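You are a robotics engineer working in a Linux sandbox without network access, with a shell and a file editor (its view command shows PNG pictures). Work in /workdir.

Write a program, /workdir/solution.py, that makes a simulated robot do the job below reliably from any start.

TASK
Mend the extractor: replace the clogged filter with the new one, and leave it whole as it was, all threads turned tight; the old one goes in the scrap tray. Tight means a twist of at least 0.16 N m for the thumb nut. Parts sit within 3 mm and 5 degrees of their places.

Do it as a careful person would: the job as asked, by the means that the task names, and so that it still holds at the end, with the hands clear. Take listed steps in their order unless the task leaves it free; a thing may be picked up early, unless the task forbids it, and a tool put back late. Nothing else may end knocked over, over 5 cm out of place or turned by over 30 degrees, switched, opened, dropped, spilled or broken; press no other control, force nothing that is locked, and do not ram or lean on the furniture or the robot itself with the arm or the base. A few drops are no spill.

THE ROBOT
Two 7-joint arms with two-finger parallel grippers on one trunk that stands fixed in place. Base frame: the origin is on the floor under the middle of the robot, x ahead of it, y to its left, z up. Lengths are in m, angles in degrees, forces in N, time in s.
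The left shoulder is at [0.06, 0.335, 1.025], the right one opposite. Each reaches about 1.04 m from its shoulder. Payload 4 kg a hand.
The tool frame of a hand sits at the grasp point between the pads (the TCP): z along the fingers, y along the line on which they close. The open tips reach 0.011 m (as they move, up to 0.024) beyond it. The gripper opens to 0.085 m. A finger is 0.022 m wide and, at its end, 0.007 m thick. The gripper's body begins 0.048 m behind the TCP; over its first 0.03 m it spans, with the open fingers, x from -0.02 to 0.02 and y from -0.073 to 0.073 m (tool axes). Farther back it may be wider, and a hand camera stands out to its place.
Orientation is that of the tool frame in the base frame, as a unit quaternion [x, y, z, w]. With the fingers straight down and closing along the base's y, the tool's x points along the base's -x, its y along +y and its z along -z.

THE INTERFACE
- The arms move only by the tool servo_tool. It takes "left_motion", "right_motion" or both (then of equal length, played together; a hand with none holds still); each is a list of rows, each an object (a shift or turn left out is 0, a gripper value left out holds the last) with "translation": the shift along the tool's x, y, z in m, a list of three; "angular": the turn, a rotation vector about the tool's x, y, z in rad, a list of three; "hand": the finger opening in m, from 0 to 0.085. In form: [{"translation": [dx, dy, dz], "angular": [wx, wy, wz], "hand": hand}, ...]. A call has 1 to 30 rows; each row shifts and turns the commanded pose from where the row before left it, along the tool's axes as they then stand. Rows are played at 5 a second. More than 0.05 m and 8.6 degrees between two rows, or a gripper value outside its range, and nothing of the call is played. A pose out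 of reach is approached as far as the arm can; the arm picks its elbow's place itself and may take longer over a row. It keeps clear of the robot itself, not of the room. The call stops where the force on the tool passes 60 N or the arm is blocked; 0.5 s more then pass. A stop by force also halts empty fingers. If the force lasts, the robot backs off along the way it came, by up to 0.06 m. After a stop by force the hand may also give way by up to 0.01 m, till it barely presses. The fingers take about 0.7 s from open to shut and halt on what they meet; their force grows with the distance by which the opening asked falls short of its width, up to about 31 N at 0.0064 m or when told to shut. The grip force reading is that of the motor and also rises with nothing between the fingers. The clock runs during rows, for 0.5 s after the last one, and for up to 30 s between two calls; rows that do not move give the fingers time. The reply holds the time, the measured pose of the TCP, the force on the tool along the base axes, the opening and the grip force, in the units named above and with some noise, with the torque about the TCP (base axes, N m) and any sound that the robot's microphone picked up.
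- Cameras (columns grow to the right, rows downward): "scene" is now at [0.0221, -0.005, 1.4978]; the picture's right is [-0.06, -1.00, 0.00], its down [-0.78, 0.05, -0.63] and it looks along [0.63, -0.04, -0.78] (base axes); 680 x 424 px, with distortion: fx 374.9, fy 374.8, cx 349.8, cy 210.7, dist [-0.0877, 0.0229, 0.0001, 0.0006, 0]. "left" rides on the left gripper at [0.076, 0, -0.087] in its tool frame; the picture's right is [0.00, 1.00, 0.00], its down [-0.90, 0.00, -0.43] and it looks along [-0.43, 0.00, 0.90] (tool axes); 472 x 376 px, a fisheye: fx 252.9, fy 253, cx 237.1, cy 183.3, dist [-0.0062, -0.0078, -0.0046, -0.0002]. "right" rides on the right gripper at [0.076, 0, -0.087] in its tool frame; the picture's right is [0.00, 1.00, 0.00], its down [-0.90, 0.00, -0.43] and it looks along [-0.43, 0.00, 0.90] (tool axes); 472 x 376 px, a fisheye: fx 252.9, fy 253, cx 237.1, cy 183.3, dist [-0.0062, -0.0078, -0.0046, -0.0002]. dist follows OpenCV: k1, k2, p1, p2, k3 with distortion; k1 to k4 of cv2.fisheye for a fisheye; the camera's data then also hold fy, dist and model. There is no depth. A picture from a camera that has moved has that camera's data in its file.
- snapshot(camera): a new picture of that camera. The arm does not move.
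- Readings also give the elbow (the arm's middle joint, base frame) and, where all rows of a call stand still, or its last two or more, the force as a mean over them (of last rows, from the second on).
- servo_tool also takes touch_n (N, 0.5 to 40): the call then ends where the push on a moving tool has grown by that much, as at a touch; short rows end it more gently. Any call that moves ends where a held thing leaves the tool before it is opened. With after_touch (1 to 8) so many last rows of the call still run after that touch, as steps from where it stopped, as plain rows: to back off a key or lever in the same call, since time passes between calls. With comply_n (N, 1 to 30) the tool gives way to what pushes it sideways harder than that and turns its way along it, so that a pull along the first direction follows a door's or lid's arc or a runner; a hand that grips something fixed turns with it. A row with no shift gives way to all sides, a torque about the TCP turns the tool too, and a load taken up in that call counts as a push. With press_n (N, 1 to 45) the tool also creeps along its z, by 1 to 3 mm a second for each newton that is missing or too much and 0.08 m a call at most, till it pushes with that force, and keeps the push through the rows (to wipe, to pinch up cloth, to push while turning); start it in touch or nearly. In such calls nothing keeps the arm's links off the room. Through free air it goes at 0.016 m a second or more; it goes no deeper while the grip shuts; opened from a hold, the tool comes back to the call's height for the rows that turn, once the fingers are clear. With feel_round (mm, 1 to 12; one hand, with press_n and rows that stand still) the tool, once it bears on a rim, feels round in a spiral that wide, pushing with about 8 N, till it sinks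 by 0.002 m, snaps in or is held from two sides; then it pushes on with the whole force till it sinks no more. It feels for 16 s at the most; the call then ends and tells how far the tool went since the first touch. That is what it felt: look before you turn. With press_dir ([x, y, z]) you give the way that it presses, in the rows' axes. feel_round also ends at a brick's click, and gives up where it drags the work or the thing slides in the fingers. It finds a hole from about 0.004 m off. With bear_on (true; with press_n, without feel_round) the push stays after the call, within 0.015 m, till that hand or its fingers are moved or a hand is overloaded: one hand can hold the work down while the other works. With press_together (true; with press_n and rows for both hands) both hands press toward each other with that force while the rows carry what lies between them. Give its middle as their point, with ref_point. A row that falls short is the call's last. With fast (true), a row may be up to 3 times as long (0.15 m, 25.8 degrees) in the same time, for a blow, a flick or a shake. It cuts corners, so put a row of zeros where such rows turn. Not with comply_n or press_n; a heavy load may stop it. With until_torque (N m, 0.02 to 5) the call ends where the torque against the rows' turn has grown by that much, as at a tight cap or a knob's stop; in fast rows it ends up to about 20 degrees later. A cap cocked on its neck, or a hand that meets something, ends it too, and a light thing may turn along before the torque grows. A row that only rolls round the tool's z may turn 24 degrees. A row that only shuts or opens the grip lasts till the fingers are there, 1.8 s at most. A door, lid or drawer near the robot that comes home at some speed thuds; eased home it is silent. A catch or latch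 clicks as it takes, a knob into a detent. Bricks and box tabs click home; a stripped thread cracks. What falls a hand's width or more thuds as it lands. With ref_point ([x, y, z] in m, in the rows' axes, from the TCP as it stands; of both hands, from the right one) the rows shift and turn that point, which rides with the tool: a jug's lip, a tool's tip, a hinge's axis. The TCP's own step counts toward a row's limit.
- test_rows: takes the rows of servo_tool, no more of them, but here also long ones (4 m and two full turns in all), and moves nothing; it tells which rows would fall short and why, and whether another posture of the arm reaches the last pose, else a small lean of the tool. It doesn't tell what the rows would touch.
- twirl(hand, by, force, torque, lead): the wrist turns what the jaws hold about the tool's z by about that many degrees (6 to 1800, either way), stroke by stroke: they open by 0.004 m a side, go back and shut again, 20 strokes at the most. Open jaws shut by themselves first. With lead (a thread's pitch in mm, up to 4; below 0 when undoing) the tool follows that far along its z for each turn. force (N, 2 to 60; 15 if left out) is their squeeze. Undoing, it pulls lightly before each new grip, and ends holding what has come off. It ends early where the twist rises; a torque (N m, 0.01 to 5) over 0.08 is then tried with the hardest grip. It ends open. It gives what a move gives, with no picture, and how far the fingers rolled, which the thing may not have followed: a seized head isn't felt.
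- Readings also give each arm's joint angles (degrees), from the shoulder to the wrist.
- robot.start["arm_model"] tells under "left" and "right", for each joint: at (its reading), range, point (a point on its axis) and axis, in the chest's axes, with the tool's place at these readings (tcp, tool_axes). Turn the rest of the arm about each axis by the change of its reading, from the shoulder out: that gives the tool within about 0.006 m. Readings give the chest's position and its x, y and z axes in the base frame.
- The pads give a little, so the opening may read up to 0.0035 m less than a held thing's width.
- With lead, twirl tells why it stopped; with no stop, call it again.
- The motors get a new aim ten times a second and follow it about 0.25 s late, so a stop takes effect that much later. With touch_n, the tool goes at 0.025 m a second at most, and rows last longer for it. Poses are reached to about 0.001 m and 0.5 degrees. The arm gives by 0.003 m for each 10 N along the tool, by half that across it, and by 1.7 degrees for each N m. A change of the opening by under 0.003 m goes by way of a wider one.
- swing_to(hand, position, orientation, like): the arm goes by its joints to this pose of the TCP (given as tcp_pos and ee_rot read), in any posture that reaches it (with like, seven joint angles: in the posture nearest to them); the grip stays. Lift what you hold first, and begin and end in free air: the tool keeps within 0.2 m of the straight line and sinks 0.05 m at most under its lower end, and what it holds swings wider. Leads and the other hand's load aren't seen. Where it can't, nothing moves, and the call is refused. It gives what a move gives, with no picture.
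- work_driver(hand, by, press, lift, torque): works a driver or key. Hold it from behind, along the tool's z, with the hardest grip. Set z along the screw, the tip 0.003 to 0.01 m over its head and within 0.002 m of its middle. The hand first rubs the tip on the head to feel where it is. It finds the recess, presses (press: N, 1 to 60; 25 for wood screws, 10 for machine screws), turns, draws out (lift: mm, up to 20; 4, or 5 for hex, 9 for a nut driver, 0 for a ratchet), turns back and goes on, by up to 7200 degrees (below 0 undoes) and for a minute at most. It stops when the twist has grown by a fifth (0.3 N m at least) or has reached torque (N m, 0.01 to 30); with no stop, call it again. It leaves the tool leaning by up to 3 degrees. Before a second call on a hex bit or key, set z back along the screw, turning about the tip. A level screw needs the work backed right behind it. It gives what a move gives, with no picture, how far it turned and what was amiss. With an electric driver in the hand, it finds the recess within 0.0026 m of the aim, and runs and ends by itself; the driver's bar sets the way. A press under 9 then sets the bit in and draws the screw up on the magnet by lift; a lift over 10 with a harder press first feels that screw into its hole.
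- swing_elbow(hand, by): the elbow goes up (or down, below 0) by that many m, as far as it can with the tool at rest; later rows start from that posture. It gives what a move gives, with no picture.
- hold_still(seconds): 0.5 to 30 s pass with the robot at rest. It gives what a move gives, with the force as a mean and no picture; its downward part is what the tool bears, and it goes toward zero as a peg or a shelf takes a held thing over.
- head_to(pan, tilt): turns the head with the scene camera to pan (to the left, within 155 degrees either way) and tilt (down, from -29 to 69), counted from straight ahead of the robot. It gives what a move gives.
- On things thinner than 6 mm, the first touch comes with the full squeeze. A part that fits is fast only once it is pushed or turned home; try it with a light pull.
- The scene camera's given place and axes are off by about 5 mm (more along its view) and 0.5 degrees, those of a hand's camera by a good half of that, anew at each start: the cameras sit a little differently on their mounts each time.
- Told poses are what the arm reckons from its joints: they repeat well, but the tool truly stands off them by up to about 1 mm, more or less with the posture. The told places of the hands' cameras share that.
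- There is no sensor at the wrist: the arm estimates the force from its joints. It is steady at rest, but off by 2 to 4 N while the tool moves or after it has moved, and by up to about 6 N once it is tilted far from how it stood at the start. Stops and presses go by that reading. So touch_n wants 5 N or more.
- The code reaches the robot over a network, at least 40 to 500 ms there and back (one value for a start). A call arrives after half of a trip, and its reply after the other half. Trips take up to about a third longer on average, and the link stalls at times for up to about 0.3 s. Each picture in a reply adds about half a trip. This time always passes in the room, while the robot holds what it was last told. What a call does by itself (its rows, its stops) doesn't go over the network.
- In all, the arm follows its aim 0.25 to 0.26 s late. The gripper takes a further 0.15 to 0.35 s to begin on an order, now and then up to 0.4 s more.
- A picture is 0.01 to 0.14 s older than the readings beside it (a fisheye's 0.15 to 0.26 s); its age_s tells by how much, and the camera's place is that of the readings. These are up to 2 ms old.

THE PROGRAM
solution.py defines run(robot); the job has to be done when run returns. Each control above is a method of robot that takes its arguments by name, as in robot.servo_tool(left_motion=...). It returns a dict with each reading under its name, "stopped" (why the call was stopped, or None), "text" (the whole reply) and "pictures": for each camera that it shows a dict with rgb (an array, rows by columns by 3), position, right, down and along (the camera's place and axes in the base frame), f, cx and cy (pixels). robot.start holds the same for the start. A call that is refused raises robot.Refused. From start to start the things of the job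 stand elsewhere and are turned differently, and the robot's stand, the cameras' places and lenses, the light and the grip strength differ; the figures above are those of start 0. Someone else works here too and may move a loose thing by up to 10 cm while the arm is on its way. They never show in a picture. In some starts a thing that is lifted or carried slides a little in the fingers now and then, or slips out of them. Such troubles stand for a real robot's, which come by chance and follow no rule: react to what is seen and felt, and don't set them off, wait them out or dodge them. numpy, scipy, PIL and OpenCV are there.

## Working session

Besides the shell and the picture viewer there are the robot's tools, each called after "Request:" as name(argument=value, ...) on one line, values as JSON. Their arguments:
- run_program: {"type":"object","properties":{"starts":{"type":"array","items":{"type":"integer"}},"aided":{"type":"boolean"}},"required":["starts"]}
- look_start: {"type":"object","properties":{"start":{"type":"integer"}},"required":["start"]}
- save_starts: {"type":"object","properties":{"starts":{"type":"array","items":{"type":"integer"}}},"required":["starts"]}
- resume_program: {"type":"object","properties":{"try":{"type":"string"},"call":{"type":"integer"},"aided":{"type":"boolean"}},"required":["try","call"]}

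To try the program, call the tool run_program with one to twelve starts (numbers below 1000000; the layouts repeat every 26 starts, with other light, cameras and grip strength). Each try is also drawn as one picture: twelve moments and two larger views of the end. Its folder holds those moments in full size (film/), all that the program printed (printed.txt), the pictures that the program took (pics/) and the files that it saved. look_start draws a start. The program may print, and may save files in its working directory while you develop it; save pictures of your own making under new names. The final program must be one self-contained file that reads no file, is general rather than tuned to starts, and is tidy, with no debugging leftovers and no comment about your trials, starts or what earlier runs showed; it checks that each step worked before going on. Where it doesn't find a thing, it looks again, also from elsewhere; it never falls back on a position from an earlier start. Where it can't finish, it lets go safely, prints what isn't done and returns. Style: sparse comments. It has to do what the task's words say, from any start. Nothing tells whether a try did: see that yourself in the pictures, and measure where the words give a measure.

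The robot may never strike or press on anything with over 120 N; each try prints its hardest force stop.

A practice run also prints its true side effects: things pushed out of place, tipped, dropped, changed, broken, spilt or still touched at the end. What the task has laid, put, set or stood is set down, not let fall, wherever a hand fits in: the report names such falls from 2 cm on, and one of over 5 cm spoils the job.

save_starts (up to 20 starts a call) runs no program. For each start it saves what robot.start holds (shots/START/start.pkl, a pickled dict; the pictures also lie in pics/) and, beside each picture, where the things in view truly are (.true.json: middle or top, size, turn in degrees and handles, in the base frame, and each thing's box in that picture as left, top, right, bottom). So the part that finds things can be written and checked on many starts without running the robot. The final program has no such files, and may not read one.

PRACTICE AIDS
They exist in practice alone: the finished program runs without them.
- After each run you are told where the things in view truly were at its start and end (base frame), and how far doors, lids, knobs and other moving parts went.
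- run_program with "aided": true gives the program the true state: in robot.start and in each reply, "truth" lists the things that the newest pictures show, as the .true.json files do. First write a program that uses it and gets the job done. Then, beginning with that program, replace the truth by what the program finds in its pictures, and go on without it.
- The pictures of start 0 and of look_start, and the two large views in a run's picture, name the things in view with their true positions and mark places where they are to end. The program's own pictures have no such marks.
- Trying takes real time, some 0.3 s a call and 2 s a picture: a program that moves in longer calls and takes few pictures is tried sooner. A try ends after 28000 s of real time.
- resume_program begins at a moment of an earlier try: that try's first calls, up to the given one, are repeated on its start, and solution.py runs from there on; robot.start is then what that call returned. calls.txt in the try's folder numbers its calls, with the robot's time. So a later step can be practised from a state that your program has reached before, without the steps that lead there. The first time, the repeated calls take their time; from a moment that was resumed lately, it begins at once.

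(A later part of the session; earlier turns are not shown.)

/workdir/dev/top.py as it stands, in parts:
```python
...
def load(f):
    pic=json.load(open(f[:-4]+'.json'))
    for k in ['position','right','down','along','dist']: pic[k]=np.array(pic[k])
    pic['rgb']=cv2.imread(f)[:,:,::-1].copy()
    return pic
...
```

Request:
run_program(starts=[1,2,3,4], aided=true)

```text
start 1: the program ran to its end; ended at 46 s after 31 calls; force stops 0; side effects: none; picture: runs/010_start1/film.png
truly, at the start (base frame, m): new filter middle [0.613, -0.253, 0.752], turned 132.0 degrees; filter guard middle [0.648, 0.045, 0.83], turned -90.0 degrees; thumb nut middle [0.648, 0.118, 0.831], turned -90.0 degrees; thumb nut middle [0.648, -0.028, 0.831], turned -90.0 degrees; clogged filter middle [0.648, 0.045, 0.804], turned -90.0 degrees; scrap top [0.594, 0.245, 0.744], turned -77.0 degrees; scrap tray middle [0.594, 0.245, 0.755], turned -77.0 degrees; fume extractor middle [0.648, 0.045, 0.787], turned -90.0 degrees; pink mailer left inner wall middle [0.598, -0.39, 0.741], turned to -0.0 degrees (shut 90.0, open 0.0); pink mailer left wall top middle [0.598, -0.42, 0.741], turned to -0.0 degrees (shut 90.0, open 0.0); pink mailer left front ear middle [0.52, -0.46, 0.741], turned to -0.0 degrees (shut 90.0, open 0.0); pink mailer left outer wall middle [0.598, -0.451, 0.741], turned to -0.0 degrees (shut 90.0, open 0.0); pink mailer left back ear middle [0.676, -0.46, 0.741], turned to 0.0 degrees (shut 90.0, open 0.0); green lead middle [0.523, 0.522, 0.742]; leaflet middle [0.887, 0.058, 0.873], turned -97.0 degrees; red lead middle [0.623, 0.522, 0.742]
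truly, at the end (base frame, m): new filter middle [0.613, -0.253, 0.752], turned 132.0 degrees; filter guard middle [0.648, 0.045, 0.83], turned -90.0 degrees; thumb nut middle [0.648, 0.118, 0.831], turned -90.0 degrees; thumb nut middle [0.648, -0.028, 0.831], turned -90.0 degrees; clogged filter middle [0.648, 0.045, 0.804], turned -90.0 degrees; scrap top [0.594, 0.245, 0.744], turned -77.0 degrees; pink mailer left inner wall middle [0.598, -0.39, 0.741], turned to -0.0 degrees (shut 90.0, open 0.0); pink mailer left wall top middle [0.598, -0.42, 0.741], turned to -0.0 degrees (shut 90.0, open 0.0); pink mailer left outer wall middle [0.598, -0.451, 0.741], turned to -0.0 degrees (shut 90.0, open 0.0); pink mailer left front ear middle [0.52, -0.46, 0.741], turned to -0.0 degrees (shut 90.0, open 0.0); pink mailer left back ear middle [0.676, -0.46, 0.741], turned to 0.0 degrees (shut 90.0, open 0.0); pink mailer left lid wing middle [0.757, -0.467, 0.741], turned to 0.0 degrees (shut 90.0, open 0.0); green lead middle [0.523, 0.522, 0.742]; fume extractor middle [0.648, 0.045, 0.787], turned -90.0 degrees; pink mailer middle [0.598, -0.565, 0.741], turned -90.0 degrees; pink mailer front wall middle [0.519, -0.565, 0.741], turned to 0.0 degrees (shut 90.0, open 0.0)
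truly, parts that move: pink mailer left inner wall turns from 90 (shut) to 0 (open) degrees: -0 at the start, -0 to -0 on the way, -0 at the end; pink mailer left wall top turns from 90 (shut) to 0 (open) degrees: -0 at the start, -0 to -0 on the way, -0 at the end; pink mailer left front ear turns from 90 (shut) to 0 (open) degrees: -0 at the start, -0 to -0 on the way, -0 at the end; pink mailer left outer wall turns from 90 (shut) to 0 (open) degrees: -0 at the start, -0 to -0 on the way, -0 at the end; pink mailer left back ear turns from 90 (shut) to 0 (open) degrees: 0 at the start, 0 to 0 on the way, 0 at the end; pink mailer front wall turns from 90 (shut) to 0 (open) degrees: 0 at the start, 0 to 0 on the way, 0 at the end; pink mailer left lid wing turns from 90 (shut) to 0 (open) degrees: 0 at the start, 0 to 0 on the way, 0 at the end
high [617.1, -26.6, 900.1] [76.8, -0.9, -86.8] [-0.4298, 0.0014, 0.9029]
dict_keys(['stopped', 'text', 'taken', 'truth', 'pictures']) taken
yaw-90 [647.8, -27.5, 852.6] [76.2, -0.8, -86.8] [-0.4305, 0.0024, 0.9026]
  hold [647.9, -27.6, 852.7]
  hold [647.9, -27.6, 852.7]
  hold [647.9, -27.6, 852.7]
  hold [647.9, -27.7, 852.7]
again [647.9, -27.7, 852.7] [76.4, -0.7, -86.6] [-0.43, -0.0003, 0.9028]
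  still [647.9, -27.6, 852.7]
  still [647.9, -27.6, 852.7]
  still [647.9, -27.6, 852.7]
  still [647.9, -27.7, 852.7]
  step [647.9, -27.6, 852.7]
  step [647.9, -26.7, 852.3]
  step [648.0, -26.8, 852.4]
  step [647.9, -25.7, 852.4]
again [647.9, -25.7, 852.4] [76.7, -0.6, -87.1] [-0.4301, -0.0006, 0.9028]
yaw0 [648.3, -27.8, 852.5] [77.0, 0.5, -86.5] [-0.4316, -0.0015, 0.9021]
yaw-180 [648.3, -28.3, 852.2] [76.0, -0.1, -87.0] [-0.4306, -0.0002, 0.9025]
yaw-270 [648.3, -28.0, 852.0] [76.1, 0.5, -86.7] [-0.4302, 0.001, 0.9028]
filter [583.3, -253.3, 879.6] [77.2, -0.1, -86.6] [-0.4294, -0.0005, 0.9031]

start 2: the program ran to its end; ended at 47 s after 31 calls; force stops 0; side effects: none; picture: runs/010_start2/film.png
truly, at the start (base frame, m): new filter middle [0.706, -0.274, 0.752], turned 174.0 degrees; filter guard middle [0.698, -0.055, 0.83], turned -90.0 degrees; thumb nut middle [0.698, 0.018, 0.831], turned -90.0 degrees; thumb nut middle [0.698, -0.128, 0.831], turned -90.0 degrees; clogged filter middle [0.698, -0.055, 0.804], turned -90.0 degrees; scrap top [0.71, 0.158, 0.744], turned -96.0 degrees; fume extractor middle [0.698, -0.055, 0.787], turned -90.0 degrees; scrap tray middle [0.71, 0.158, 0.755], turned -96.0 degrees; pink mailer left inner wall middle [0.648, -0.49, 0.741], turned to -0.0 degrees (shut 90.0, open 0.0)
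truly, at the end (base frame, m): new filter middle [0.706, -0.274, 0.752], turned 174.0 degrees; filter guard middle [0.698, -0.055, 0.83], turned -90.0 degrees; thumb nut middle [0.698, 0.018, 0.831], turned -90.0 degrees; thumb nut middle [0.698, -0.128, 0.831], turned -90.0 degrees; clogged filter middle [0.698, -0.055, 0.804], turned -90.0 degrees; scrap top [0.71, 0.158, 0.744], turned -96.0 degrees; fume extractor middle [0.698, -0.055, 0.787], turned -90.0 degrees; pink mailer left inner wall middle [0.648, -0.49, 0.741], turned to -0.0 degrees (shut 90.0, open 0.0); pink mailer left wall top middle [0.648, -0.52, 0.741], turned to -0.0 degrees (shut 90.0, open 0.0); pink mailer left outer wall middle [0.648, -0.551, 0.741], turned to -0.0 degrees (shut 90.0, open 0.0); green lead middle [0.573, 0.422, 0.742]; pink mailer left back ear middle [0.726, -0.56, 0.741], turned to 0.0 degrees (shut 90.0, open 0.0); green plug middle [0.551, 0.544, 0.746], turned -86.0 degrees; pink mailer left front ear middle [0.57, -0.56, 0.741], turned to -0.0 degrees (shut 90.0, open 0.0); leaflet middle [0.943, -0.046, 0.873], turned -85.0 degrees; pink mailer left lid wing middle [0.807, -0.567, 0.741], turned to 0.0 degrees (shut 90.0, open 0.0)
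truly, parts that move: pink mailer left inner wall turns from 90 (shut) to 0 (open) degrees: -0 at the start, -0 to -0 on the way, -0 at the end; pink mailer left front ear turns from 90 (shut) to 0 (open) degrees: -0 at the start, -0 to -0 on the way, -0 at the end; pink mailer left wall top turns from 90 (shut) to 0 (open) degrees: -0 at the start, -0 to -0 on the way, -0 at the end; pink mailer left outer wall turns from 90 (shut) to 0 (open) degrees: -0 at the start, -0 to -0 on the way, -0 at the end; pink mailer front wall turns from 90 (shut) to 0 (open) degrees: 0 at the start, 0 to 0 on the way, 0 at the end; pink mailer left back ear turns from 90 (shut) to 0 (open) degrees: 0 at the start, 0 to 0 on the way, 0 at the end; pink mailer left lid wing turns from 90 (shut) to 0 (open) degrees: 0 at the start, 0 to 0 on the way, 0 at the end
high [668.1, -127.5, 899.2] [75.1, -0.0, -87.4] [-0.4302, 0.0004, 0.9027]
dict_keys(['stopped', 'text', 'taken', 'truth', 'pictures']) taken
yaw-90 [697.5, -127.9, 852.5] [75.3, -0.2, -87.3] [-0.4301, 0.0015, 0.9028]
  hold [697.6, -128.0, 852.5]
  hold [697.6, -128.0, 852.5]
  hold [697.6, -128.0, 852.5]
  hold [697.6, -128.0, 852.5]
again [697.6, -128.0, 852.5] [75.6, -0.1, -86.9] [-0.431, -0.0, 0.9024]
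  still [697.6, -128.0, 852.5]
  still [697.6, -128.0, 852.5]
  still [697.6, -128.0, 852.5]
  still [697.6, -128.0, 852.5]
  step [697.6, -128.0, 852.5]
  step [697.5, -126.9, 852.2]
  step [697.6, -127.0, 852.3]
  step [697.6, -125.8, 852.6]
again [697.6, -125.8, 852.6] [75.3, -0.1, -86.7] [-0.4312, -0.0002, 0.9023]
yaw0 [698.5, -128.5, 852.0] [76.4, -0.6, -87.2] [-0.4288, -0.0011, 0.9034]
yaw-180 [697.8, -128.4, 852.6] [76.3, 0.7, -86.8] [-0.4307, 0.002, 0.9026]
yaw-270 [698.4, -128.4, 850.0] [77.6, 0.4, -87.3] [-0.4293, -0.0008, 0.9032]
filter [676.5, -274.6, 879.7] [76.1, -0.5, -87.3] [-0.4295, -0.0015, 0.9031]

start 3: the program ran to its end; ended at 49 s after 31 calls; force stops 0; side effects: none; picture: runs/010_start3/film.png
truly, at the start (base frame, m): new filter middle [0.611, -0.206, 0.752], turned 24.0 degrees; filter guard middle [0.698, -0.005, 0.83], turned -90.0 degrees; thumb nut middle [0.698, 0.068, 0.831], turned -90.0 degrees; thumb nut middle [0.698, -0.078, 0.831], turned -90.0 degrees; clogged filter middle [0.698, -0.005, 0.804], turned -90.0 degrees; scrap top [0.651, 0.186, 0.744], turned -82.0 degrees; scrap tray middle [0.651, 0.186, 0.755], turned -82.0 degrees; pink mailer left inner wall middle [0.648, -0.44, 0.741], turned to -0.0 degrees (shut 90.0, open 0.0); pink mailer left front ear middle [0.57, -0.51, 0.741], turned to -0.0 degrees (shut 90.0, open 0.0); pink mailer left wall top middle [0.648, -0.47, 0.741], turned to -0.0 degrees (shut 90.0, open 0.0); green lead middle [0.573, 0.472, 0.742]; pink mailer left outer wall middle [0.648, -0.501, 0.741], turned to -0.0 degrees (shut 90.0, open 0.0); fume extractor middle [0.698, -0.005, 0.787], turned -90.0 degrees; red lead middle [0.673, 0.472, 0.742]
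truly, at the end (base frame, m): new filter middle [0.611, -0.206, 0.752], turned 24.0 degrees; filter guard middle [0.698, -0.005, 0.83], turned -90.0 degrees; thumb nut middle [0.698, 0.068, 0.831], turned -90.0 degrees; thumb nut middle [0.698, -0.078, 0.831], turned -90.0 degrees; clogged filter middle [0.698, -0.005, 0.804], turned -90.0 degrees; scrap top [0.651, 0.186, 0.744], turned -82.0 degrees; fume extractor middle [0.698, -0.005, 0.787], turned -90.0 degrees; pink mailer left inner wall middle [0.648, -0.44, 0.741], turned to -0.0 degrees (shut 90.0, open 0.0); pink mailer left wall top middle [0.648, -0.47, 0.741], turned to -0.0 degrees (shut 90.0, open 0.0); green lead middle [0.573, 0.472, 0.742]; pink mailer left outer wall middle [0.648, -0.501, 0.741], turned to -0.0 degrees (shut 90.0, open 0.0); pink mailer left front ear middle [0.57, -0.51, 0.741], turned to -0.0 degrees (shut 90.0, open 0.0); green plug middle [0.551, 0.594, 0.746], turned -86.0 degrees; pink mailer left back ear middle [0.726, -0.51, 0.741], turned to 0.0 degrees (shut 90.0, open 0.0); green plug middle [0.595, 0.594, 0.746], turned -98.0 degrees; red lead middle [0.673, 0.472, 0.742]
truly, parts that move: pink mailer left inner wall turns from 90 (shut) to 0 (open) degrees: -0 at the start, -0 to -0 on the way, -0 at the end; pink mailer left front ear turns from 90 (shut) to 0 (open) degrees: -0 at the start, -0 to -0 on the way, -0 at the end; pink mailer left wall top turns from 90 (shut) to 0 (open) degrees: -0 at the start, -0 to -0 on the way, -0 at the end; pink mailer left outer wall turns from 90 (shut) to 0 (open) degrees: -0 at the start, -0 to -0 on the way, -0 at the end; pink mailer front wall turns from 90 (shut) to 0 (open) degrees: 0 at the start, 0 to 0 on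 the way, 0 at the end; pink mailer left back ear turns from 90 (shut) to 0 (open) degrees: 0 at the start, 0 to 0 on the way, 0 at the end
high [666.4, -76.4, 899.7] [75.5, -0.2, -87.1] [-0.4301, -0.0002, 0.9028]
dict_keys(['stopped', 'text', 'taken', 'truth', 'pictures']) taken
yaw-90 [698.3, -78.1, 852.7] [75.5, -0.2, -86.5] [-0.4287, 0.0007, 0.9034]
  hold [698.2, -78.1, 852.8]
  hold [698.2, -78.2, 852.7]
  hold [698.2, -78.1, 852.7]
  hold [698.2, -78.1, 852.7]
again [698.2, -78.1, 852.7] [75.5, -0.1, -86.8] [-0.4295, -0.0001, 0.903]
  still [698.2, -78.2, 852.7]
  still [698.2, -78.2, 852.7]
  still [698.2, -78.1, 852.7]
  still [698.2, -78.1, 852.7]
  step [698.2, -78.2, 852.7]
  step [698.3, -77.1, 852.1]
  step [698.3, -77.2, 852.2]
  step [698.4, -76.2, 852.1]
again [698.4, -76.2, 852.1] [75.9, -0.3, -86.9] [-0.4296, -0.0005, 0.903]
yaw0 [698.1, -78.0, 851.8] [76.7, -0.4, -86.7] [-0.4315, -0.0008, 0.9021]
yaw-180 [698.5, -78.2, 852.3] [76.1, 0.3, -87.0] [-0.4307, -0.0015, 0.9025]
yaw-270 [698.2, -77.6, 852.4] [76.9, 0.2, -86.4] [-0.4318, -0.0011, 0.902]
filter [580.0, -205.7, 879.5] [76.3, -0.3, -86.9] [-0.431, 0.0004, 0.9024]

start 4: the program ran to its end; ended at 43 s after 31 calls; force stops 0; side effects: none; picture: runs/010_start4/film.png
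truly, at the start (base frame, m): new filter middle [0.71, -0.299, 0.752], turned -6.0 degrees; filter guard middle [0.698, -0.055, 0.83], turned -90.0 degrees; thumb nut middle [0.698, 0.018, 0.831], turned -90.0 degrees; thumb nut middle [0.698, -0.128, 0.831], turned -90.0 degrees; clogged filter middle [0.698, -0.055, 0.804], turned -90.0 degrees; scrap top [0.629, 0.15, 0.744], turned -87.0 degrees; scrap tray middle [0.629, 0.15, 0.755], turned -87.0 degrees; green lead middle [0.573, 0.422, 0.742]; fume extractor middle [0.698, -0.055, 0.787], turned -90.0 degrees; pink mailer left inner wall middle [0.648, -0.49, 0.741], turned to -0.0 degrees (shut 90.0, open 0.0); pink mailer left front ear middle [0.57, -0.56, 0.741], turned to -0.0 degrees (shut 90.0, open 0.0); pink mailer left wall top middle [0.648, -0.52, 0.741], turned to -0.0 degrees (shut 90.0, open 0.0); red lead middle [0.673, 0.422, 0.742]; pink mailer left outer wall middle [0.648, -0.551, 0.741], turned to -0.0 degrees (shut 90.0, open 0.0)
truly, at the end (base frame, m): new filter middle [0.71, -0.299, 0.752], turned -6.0 degrees; filter guard middle [0.698, -0.055, 0.83], turned -90.0 degrees; thumb nut middle [0.698, 0.018, 0.831], turned -90.0 degrees; thumb nut middle [0.698, -0.128, 0.831], turned -90.0 degrees; clogged filter middle [0.698, -0.055, 0.804], turned -90.0 degrees; scrap top [0.629, 0.15, 0.744], turned -87.0 degrees; pink mailer left inner wall middle [0.648, -0.49, 0.741], turned to -0.0 degrees (shut 90.0, open 0.0); pink mailer left wall top middle [0.648, -0.52, 0.741], turned to -0.0 degrees (shut 90.0, open 0.0); fume extractor middle [0.698, -0.055, 0.787], turned -90.0 degrees; pink mailer left outer wall middle [0.648, -0.551, 0.741], turned to -0.0 degrees (shut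 90.0, open 0.0); pink mailer left back ear middle [0.726, -0.56, 0.741], turned to 0.0 degrees (shut 90.0, open 0.0); green lead middle [0.573, 0.422, 0.742]; pink mailer left front ear middle [0.57, -0.56, 0.741], turned to -0.0 degrees (shut 90.0, open 0.0); pink mailer left lid wing middle [0.807, -0.567, 0.741], turned to 0.0 degrees (shut 90.0, open 0.0); green plug middle [0.551, 0.544, 0.746], turned -86.0 degrees; green plug middle [0.595, 0.544, 0.746], turned -98.0 degrees
truly, parts that move: pink mailer left inner wall turns from 90 (shut) to 0 (open) degrees: -0 at the start, -0 to -0 on the way, -0 at the end; pink mailer left front ear turns from 90 (shut) to 0 (open) degrees: -0 at the start, -0 to -0 on the way, -0 at the end; pink mailer left wall top turns from 90 (shut) to 0 (open) degrees: -0 at the start, -0 to -0 on the way, -0 at the end; pink mailer left outer wall turns from 90 (shut) to 0 (open) degrees: -0 at the start, -0 to -0 on the way, -0 at the end; pink mailer front wall turns from 90 (shut) to 0 (open) degrees: 0 at the start, 0 to 0 on the way, 0 at the end; pink mailer left back ear turns from 90 (shut) to 0 (open) degrees: 0 at the start, 0 to 0 on the way, 0 at the end; pink mailer left lid wing turns from 90 (shut) to 0 (open) degrees: 0 at the start, 0 to 0 on the way, 0 at the end
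high [668.3, -128.4, 900.5] [75.7, -0.3, -87.1] [-0.43, -0.001, 0.9028]
dict_keys(['stopped', 'text', 'taken', 'truth', 'pictures']) taken
yaw-90 [698.1, -128.0, 852.4] [75.7, -0.5, -86.9] [-0.429, 0.0004, 0.9033]
  hold [698.2, -128.1, 852.9]
  hold [698.2, -128.1, 852.7]
  hold [698.2, -128.1, 852.8]
  hold [698.2, -128.1, 852.8]
again [698.2, -128.1, 852.8] [75.8, -0.4, -86.7] [-0.4298, -0.0002, 0.9029]
  still [698.2, -128.1, 852.8]
  still [698.2, -128.1, 852.8]
  still [698.2, -128.1, 852.8]
  still [698.2, -128.1, 852.8]
  step [698.3, -126.8, 852.7]
  step [698.3, -126.9, 852.7]
  step [698.3, -125.7, 852.8]
  step [698.3, -125.8, 852.7]
again [698.3, -125.8, 852.7] [75.5, -0.6, -86.8] [-0.4302, -0.0005, 0.9028]
yaw0 [698.4, -127.8, 850.9] [77.0, -0.6, -87.1] [-0.4303, 0.0009, 0.9027]
yaw-180 [698.2, -128.2, 851.4] [75.8, 0.6, -87.0] [-0.4291, -0.0015, 0.9032]
yaw-270 [698.7, -127.7, 852.1] [77.0, 0.8, -86.5] [-0.4302, -0.0018, 0.9027]
filter [680.6, -299.3, 879.3] [76.7, -0.8, -86.8] [-0.4298, 0.001, 0.9029]
```

```bash
cd /workdir; mkdir -p src; cat > src/a_vision.py <<'EOF'
"""Replace the clogged filter of the fume extractor and put it together again."""
from collections import namedtuple

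import cv2
import numpy as np
from scipy.spatial.transform import Rotation

UP = np.array([0.0, 0.0, 1.0])


# ---------------------------------------------------------------- geometry

def rot(axis, degrees):
    return Rotation.from_euler(axis, degrees, degrees=True).as_matrix()


def from_vec(vector):
    return Rotation.from_rotvec(vector).as_matrix()


def to_vec(matrix):
    return Rotation.from_matrix(matrix).as_rotvec()


def wrap(degrees, period=360):
    return (degrees + period / 2) % period - period / 2


def flat(vector):
    return float(np.hypot(vector[0], vector[1]))


class Pose:
    def __init__(self, p, R=np.eye(3)):
        self.p, self.R = np.array(p, float), R

    def __matmul__(self, other):
        if isinstance(other, Pose):
            return Pose(self @ other.p, self.R @ other.R)
        return np.asarray(other, float) @ self.R.T + self.p

    def inv(self):
        return Pose(-self.p @ self.R, self.R.T)

    def moved(self, by):
        return Pose(self.p + by, self.R)

    def nudged(self, twist):
        return self @ Pose(twist[:3], from_vec(twist[3:]))

    def level(self, z):
        return Pose([self.p[0], self.p[1], z], rot('z', self.yaw))

    @property
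    def yaw(self):
        return float(np.degrees(np.arctan2(self.R[1, 0] - self.R[0, 1], self.R[0, 0] + self.R[1, 1])))

    @property
    def tilt(self):
        return float(np.degrees(np.arccos(np.clip(self.R[2, 2], -1, 1))))


# ---------------------------------------------------------------- pictures

class View:
    """A picture, its camera and the pixels that show the room."""

    def __init__(self, picture):
        self.lens = picture
        self.rgb = np.asarray(picture['rgb'], np.float32)
        axes = np.column_stack([picture[k] for k in ('right', 'down', 'along')])
        self.camera = Pose(picture['position'], Rotation.from_matrix(axes).as_matrix())
        self.fisheye = picture.get('model') == 'fisheye'
        self.open = np.zeros(self.rgb.shape[:2], np.float32)
        self.open[2:-2, 2:-2] = 1

    def hide_fingers(self, gap, margin=8):
        v, u = np.indices(self.open.shape)
        u, v = u - self.lens['cx'], v - self.lens['cy']
        outline = np.interp(np.abs(u) - 1000 * gap, [-margin - 1, -margin, 24, 50, 92, 200],
                            [140, 17, 17, 62, 67, 127])
        self.open[(v > outline) | (np.hypot(u, v) > 268)] = 0

    def hide(self, points, margin=5):
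        hull = cv2.convexHull(np.clip(self.project(points), -2000, 2000).astype(np.int32))
        cv2.fillConvexPoly(self.open, hull, 0)
        cv2.polylines(self.open, [hull], True, 0, 2 * margin)

    def project(self, points):
        x, y, z = np.moveaxis(self.camera.inv() @ points, -1, 0)
        lens, k = self.lens, self.lens['dist']
        if self.fisheye:
            r = np.hypot(x, y) + 1e-12
            t = np.minimum(np.arctan2(r, z), 1.45)
            s = t * np.polyval([k[3], k[2], k[1], k[0], 1], t * t) / r
            u, v = x * s, y * s
        else:
            a, b = x / np.maximum(z, 1e-3), y / np.maximum(z, 1e-3)
            r2 = np.minimum(a * a + b * b, 3)
            s = np.polyval([k[4], k[1], k[0], 1], r2)
            u = a * s + 2 * k[2] * a * b + k[3] * (r2 + 2 * a * a)
            v = b * s + 2 * k[3] * a * b + k[2] * (r2 + 2 * b * b)
        return np.stack([lens['cx'] + lens['f'] * u, lens['cy'] + lens['fy'] * v], -1)

    def ground(self, pixel, z):
        """The point at height z that a pixel shows."""
        lens = self.lens
        K = np.array([[lens['f'], 0, lens['cx']], [0, lens['fy'], lens['cy']], [0, 0, 1]])
        undo = cv2.fisheye.undistortPoints if self.fisheye else cv2.undistortPoints
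        xy = undo(np.array([[pixel]], float), K, np.array(lens['dist'], float))
        ray = self.camera.R @ np.append(xy, 1)
        return self.camera.p + ray * (z - self.camera.p[2]) / min(ray[2], -1e-3)

    def read(self, uv, image=None):
        image = self.rgb if image is None else image
        grid = uv.reshape(len(uv), -1, 2).astype(np.float32)
        return cv2.remap(image, grid, None, cv2.INTER_LINEAR).reshape(uv.shape[:-1] + image.shape[2:])

    def shows(self, uv):
        return self.read(uv, self.open) > 0.99

    def colour(self, points):
        uv = self.project(points)
        seen = self.shows(uv)
        return np.median(self.read(uv)[seen], axis=0) + 1 if seen.sum() > 3 else np.full(3, np.nan)

    def plan(self, middle, half, z, cell):
        """The picture as seen from above: ground points, their colours, which are in sight."""
        x, y = (middle[i] + np.arange(-half[i], half[i], cell) for i in (0, 1))
        points = np.stack(np.broadcast_arrays(x[:, None], y[None, :], z), -1)
        uv = self.project(points)
        return points, self.read(uv), self.shows(uv)


# ---------------------------------------------------------------- the parts' edges
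# A part's frame has its origin in the middle of its top face, z up and x along the line of the
# studs. Edges run anticlockwise; an edge's key is the way the colour changes from its left to its
# right (zero: any way).

ANY = np.zeros(3)
LIGHTER = np.ones(3) / np.sqrt(3)
REDDER = np.array([1.0, -0.7, -0.3])


def line(a, b, key, step=0.005):
    a, b = np.array(a, float), np.array(b, float)
    length = np.linalg.norm(b - a)
    n = max(1, round(length / step))
    points = a + np.outer((np.arange(n) + 0.5) / n, b - a)
    return np.hstack([points, np.tile(np.r_[(b - a) / length, key], (n, 1))])


def rectangle(eye, hx, hy, key, depth=0.0, trim=0.004, step=0.005):
    """Outline of a block: where the eye sees a side face, the outline is that face's foot."""
    corners = np.array([[hx, -hy], [hx, hy], [-hx, hy], [-hx, -hy], [hx, -hy]])
    sides = []
    for a, b in zip(corners, corners[1:]):
        t = (b - a) / np.linalg.norm(b - a)
        z = -depth if (eye[:2] - a) @ [t[1], -t[0]] > 0 else 0.0
        sides.append(line([*(a + trim * t), z], [*(b - trim * t), z], key, step))
    return np.vstack(sides)


def circle(eye, radius, key, top=0.0, depth=0.0, n=24):
    angle = 2 * np.pi * np.arange(n) / n
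    c, s = np.cos(angle), np.sin(angle)
    facing = eye[0] * c + eye[1] * s > radius
    z = top - depth * (facing if eye[2] > top else ~facing)
    return np.column_stack([radius * c, radius * s, z, -s, c, 0 * c, np.tile(key, (n, 1))])


def guard_edges(eye):
    bar = [line([x, a, 0], [x, b, 0], ANY) for x in (-0.003, 0.003)
           for a, b in ((-0.055, -0.024), (0.024, 0.055))]
    return np.vstack([rectangle(eye, 0.083, 0.066, ANY), rectangle(eye, 0.0588, 0.058, ANY),
                      circle(eye, 0.012, LIGHTER, 0.020, 0.016), *bar])


def housing_edges(eye):
    return np.vstack([rectangle(eye, 0.084, 0.068, ANY, trim=0.007, step=0.004),
                      rectangle(eye, 0.062, 0.062, LIGHTER)])


def filter_edges(eye):
    bar = [line([a, y, 0], [b, y, 0], ANY, 0.003) for y in (-0.005, 0.005)
           for a, b in ((-0.052, -0.024), (0.024, 0.052))]
    return np.vstack([rectangle(eye, 0.059, 0.059, ANY, 0.012, step=0.004), *bar])


def nut_edges(eye):
    return np.vstack([circle(eye, 0.0128, -REDDER, 0.0, 0.012, 40), circle(eye, 0.003, REDDER, n=12)])


def tray_edges(eye):
    return rectangle(eye, 0.095, 0.080, -REDDER, 0.02, trim=0.015, step=0.007)


# ---------------------------------------------------------------- finding and fitting

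Fit = namedtuple('Fit', 'pose score seen')


def strength(slope, key):
    return np.where(key.any(-1), (slope * key).sum(-1), np.linalg.norm(slope, axis=-1))


def fit(view, model, start, spread, reaches=(6, 4, 2.5, 2, 1.5)):
    """Draw a model's edges onto those in the picture; spread is how far it may move from start."""
    pose, prior = start, np.diag(1 / np.asarray(spread, float) ** 2)
    for reach in reaches:
        edges = model(pose.inv() @ view.camera.p)
        uv = view.project(pose @ edges[:, :3])
        along = view.project(pose @ (edges[:, :3] + 1e-4 * edges[:, 3:6])) - uv
        along /= np.linalg.norm(along, axis=1, keepdims=True) + 1e-12
        normal = along[:, ::-1] * [-1, 1]
        seen = view.shows(uv + 2 * normal) & view.shows(uv - 2 * normal)
        if seen.sum() < 12:
            return Fit(start, 0.0, 0.0)
        edges, uv, along, normal = edges[seen], uv[seen], along[seen], normal[seen]
        offsets = np.arange(-reach - 1, reach + 1.1, 0.5)
        across = uv[:, None] + offsets[:, None] * normal[:, None]
        profile = sum(view.read(across + k * along[:, None]) for k in (-1.5, -0.5, 0.5, 1.5)) / 4
        slope = strength(profile[:, 2:] - profile[:, :-2], edges[:, None, 6:])
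        before, here, after = slope[:, :-2], slope[:, 1:-1], slope[:, 2:]
        peaks = np.where((here >= before) & (here > after), here, 0)
        offsets = offsets[2:-2]
        i = np.arange(len(uv)), np.argmax(peaks / (1 + (offsets / reach) ** 2), axis=1)
        bend = np.minimum(before[i] - 2 * here[i] + after[i], -1e-6)
        miss = offsets[i[1]] + np.clip(0.25 * (before[i] - after[i]) / bend, -0.25, 0.25)
        trust = np.clip((peaks[i] - 2.5) / 7, 0, 1)
        J = np.column_stack([((view.project(pose.nudged(d) @ edges[:, :3]) - uv) * normal).sum(1)
                             for d in 1e-5 * np.eye(6)]) / 1e-5
        strayed = start.inv() @ pose
        strayed, step = np.r_[strayed.p, to_vec(strayed.R)], np.zeros(6)
        for scale in np.geomspace(reach, reach / 4, 6):
            weight = trust / (1 + ((miss - J @ step) / scale) ** 2)
            step = np.linalg.solve(J.T * weight @ J + prior, J.T * weight @ miss - prior @ strayed)
        pose = pose.nudged(step)
    return Fit(pose, float(np.mean(trust * np.exp(-((miss - J @ step) / 0.9) ** 2))), float(seen.mean()))


def search(view, model, middle, half, z, cell, yaws, count=5):
    """Likely level poses of a model at height z within a rectangle."""
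    pad = int(0.135 / cell)
    points, rgb, seen = view.plan(middle, np.add(half, pad * cell), z, cell)
    rgb = cv2.GaussianBlur(rgb, (0, 0), 0.7)
    gx, gy = (cv2.Sobel(rgb, -1, *d, scale=1 / 8) for d in ((0, 1), (1, 0)))
    power = (gx ** 2 + gy ** 2).sum(-1)
    seen = cv2.erode(np.uint8(seen), np.ones((5, 5))) > 0
    maps = {}

    def response(sector, key):
        if (sector, *key) not in maps:
            a = np.radians(10.0 * sector)
            slope = np.maximum(strength(gx * np.cos(a) + gy * np.sin(a), key), 0)
            match = np.clip((2 * slope ** 2 - power) / (power + 30), 0, 1).astype(np.float32)
            maps[(sector, *key)] = np.where(seen, cv2.dilate(match, np.ones((2, 2))), np.float32(0.3))
        return maps[(sector, *key)]

    h, w = np.array(seen.shape) - 2 * pad
    best, best_yaw = np.zeros((h, w), np.float32), np.zeros((h, w))
    eye = view.camera.p - [middle[0], middle[1], z]
    for yaw in yaws:
        R = rot('z', yaw)
        edges = model(eye @ R)[::2]
        p, t = edges[:, :3] @ R.T, edges[:, 3:6] @ R.T
        cells = np.rint((eye[:2] + (p - eye)[:, :2] * eye[2] / (eye[2] - p[:, 2:])) / cell).astype(int)
        sectors = np.rint(np.degrees(np.arctan2(-t[:, 0], t[:, 1])) / 10).astype(int) % 36
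        score = np.zeros((h, w), np.float32)
        for (i, j), sector, key in zip(np.clip(cells + pad, 0, 2 * pad), sectors, edges[:, 6:]):
            score += response(sector, key)[i:i + h, j:j + w]
        best_yaw[score > best] = yaw
        best = np.maximum(best, score)
    poses, near = [], int(0.012 / cell)
    for _ in range(count):
        i, j = np.unravel_index(np.argmax(best), best.shape)
        poses.append(Pose(points[i + pad, j + pad], rot('z', best_yaw[i, j])))
        best[max(i - near, 0):i + near + 1, max(j - near, 0):j + near + 1] = 0
    return poses
EOF
cat > dev/t1.py <<'EOF'
import sys, json, time, glob; sys.path[:0]=['src','dev']
from a_vision import *
from top import load
def V(f,gap=None):
    v=View(load(f))
    if gap is not None: v.hide_fingers(gap)
    return v
def draw(v,model,pose,sc=2):
    im=cv2.resize(v.rgb[:,:,::-1].astype('u1'),None,fx=sc,fy=sc,interpolation=cv2.INTER_CUBIC)
    m=cv2.resize(v.open,None,fx=sc,fy=sc,interpolation=cv2.INTER_NEAREST)==0; im[m,0]=im[m,0]//2+60
    for u in v.project(pose@model(pose.inv()@v.camera.p)[:,:3]): cv2.circle(im,tuple(np.rint((u+0.5)*sc-0.5).astype(int)),1,(0,255,0),-1)
    return im
def mont(ims,cols,out='dev/m.png'):
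    ims=list(ims)
    h=max(i.shape[0] for i in ims); w=max(i.shape[1] for i in ims)
    ims=[cv2.copyMakeBorder(i,0,h-i.shape[0],0,w-i.shape[1],0) for i in ims]
    while len(ims)%cols: ims.append(ims[0]*0)
    cv2.imwrite(out,np.vstack([np.hstack(ims[i:i+cols]) for i in range(0,len(ims),cols)]))
def fmt(f): return '%s yaw %.2f tilt %.2f score %.2f seen %.2f'%(np.round(f.pose.p*1000,1).tolist(),f.pose.yaw,f.pose.tilt,f.score,f.seen)
FREE=[.02,.02,.005,.01,.01,.2]
if __name__=='__main__':
    R='runs/%03d_start0/pics/%s.png'
    C=[(3,'013_right',.085,guard_edges,.822),(3,'016_right',.085,guard_edges,.822),(3,'021_right',.085,guard_edges,.822),(7,'148_right',.045,guard_edges,.822),(7,'152_right',.045,guard_edges,.822),(4,'014_right',.045,guard_edges,.822),(7,'170_right',.045,guard_edges,.744),
    (7,'175_right',.085,housing_edges,.818),(7,'179_right',.085,housing_edges,.818),(8,'216_right',.085,housing_edges,.818),(8,'203_left',.008,housing_edges,.818),
    (3,'003_right',.085,filter_edges,.752),(3,'008_right',.085,filter_edges,.752),(8,'212_left',.03,filter_edges,.756),(8,'212_left',.03,tray_edges,.77)]
    ims=[]
    for r,n,g,m,z in C:
        v=V(R%(r,n),g); t=time.time()
        mid=v.ground([237,190],z)
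        fs=[fit(v,m,p,FREE) for p in search(v,m,mid,(.12,.12),z,.002,range(0,180,3))]
        f=max(fs,key=lambda f:f.score*f.seen**.3)
        print(r,n,m.__name__,fmt(f),[round(x.score,2) for x in fs],'%.1fs'%(time.time()-t))
        ims.append(draw(v,m,f.pose))
    mont(ims[:4]+ims[5:7],2); mont(ims[7:12]+ims[13:14],2,'dev/m2.png')
EOF
python dev/t1.py
```

```text
3 013_right guard_edges [645.0, 46.9, 824.4] yaw 90.08 tilt 0.26 score 0.81 seen 0.98 [0.81, 0.53, 0.61, 0.29, 0.39] 0.3s
3 016_right guard_edges [645.2, 46.9, 824.0] yaw 90.05 tilt 0.27 score 0.72 seen 0.80 [0.72, 0.47, 0.29, 0.52, 0.42] 0.3s
3 021_right guard_edges [644.4, 44.8, 823.6] yaw 89.91 tilt 0.25 score 0.83 seen 0.54 [0.83, 0.61, 0.39, 0.24, 0.58] 0.3s
7 148_right guard_edges [649.1, 47.1, 824.4] yaw 89.96 tilt 0.06 score 0.81 seen 0.75 [0.81, 0.59, 0.26, 0.42, 0.61] 0.3s
7 152_right guard_edges [649.2, 46.9, 824.6] yaw 89.97 tilt 0.05 score 0.80 seen 0.63 [0.8, 0.54, 0.37, 0.21, 0.2] 0.3s
4 014_right guard_edges [648.8, 47.1, 824.3] yaw 90.05 tilt 0.24 score 0.75 seen 0.68 [0.75, 0.34, 0.27, 0.56, 0.3] 0.3s
7 170_right guard_edges [730.3, -167.9, 746.2] yaw 89.89 tilt 0.31 score 0.82 seen 0.75 [0.82, 0.56, 0.34, 0.59, 0.34] 0.3s
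7 175_right housing_edges [649.2, 47.3, 820.3] yaw 89.96 tilt 0.26 score 0.75 seen 0.92 [0.75, 0.53, 0.45, 0.59, 0.46] 0.3s
7 179_right housing_edges [652.1, 43.2, 820.0] yaw 89.94 tilt 1.29 score 0.72 seen 0.77 [0.72, 0.48, 0.45, 0.43, 0.37] 0.3s
8 216_right housing_edges [649.4, 47.1, 820.3] yaw 90.02 tilt 0.28 score 0.80 seen 0.75 [0.8, 0.6, 0.46, 0.57, 0.38] 0.3s
8 203_left housing_edges [648.0, 46.3, 817.4] yaw 89.83 tilt 0.14 score 0.71 seen 0.56 [0.71, 0.6, 0.46, 0.52, 0.65] 0.3s
3 003_right filter_edges [567.0, -229.8, 753.8] yaw 45.57 tilt 0.11 score 0.99 seen 1.00 [0.99, 0.53, 0.46, 0.46, 0.46] 0.2s
3 008_right filter_edges [568.8, -229.3, 754.0] yaw 45.70 tilt 0.23 score 0.85 seen 0.72 [0.85, 0.3, 0.51, 0.55, 0.41] 0.2s
8 212_left filter_edges [608.4, 275.5, 751.2] yaw 94.31 tilt 0.12 score 0.66 seen 0.85 [0.66, 0.53, 0.3, 0.46, 0.56] 0.2s
8 212_left tray_edges [605.4, 272.9, 767.3] yaw 3.80 tilt 0.19 score 0.99 seen 0.80 [0.99, 0.83, 0.12, 0.15, 0.0] 0.1s
```

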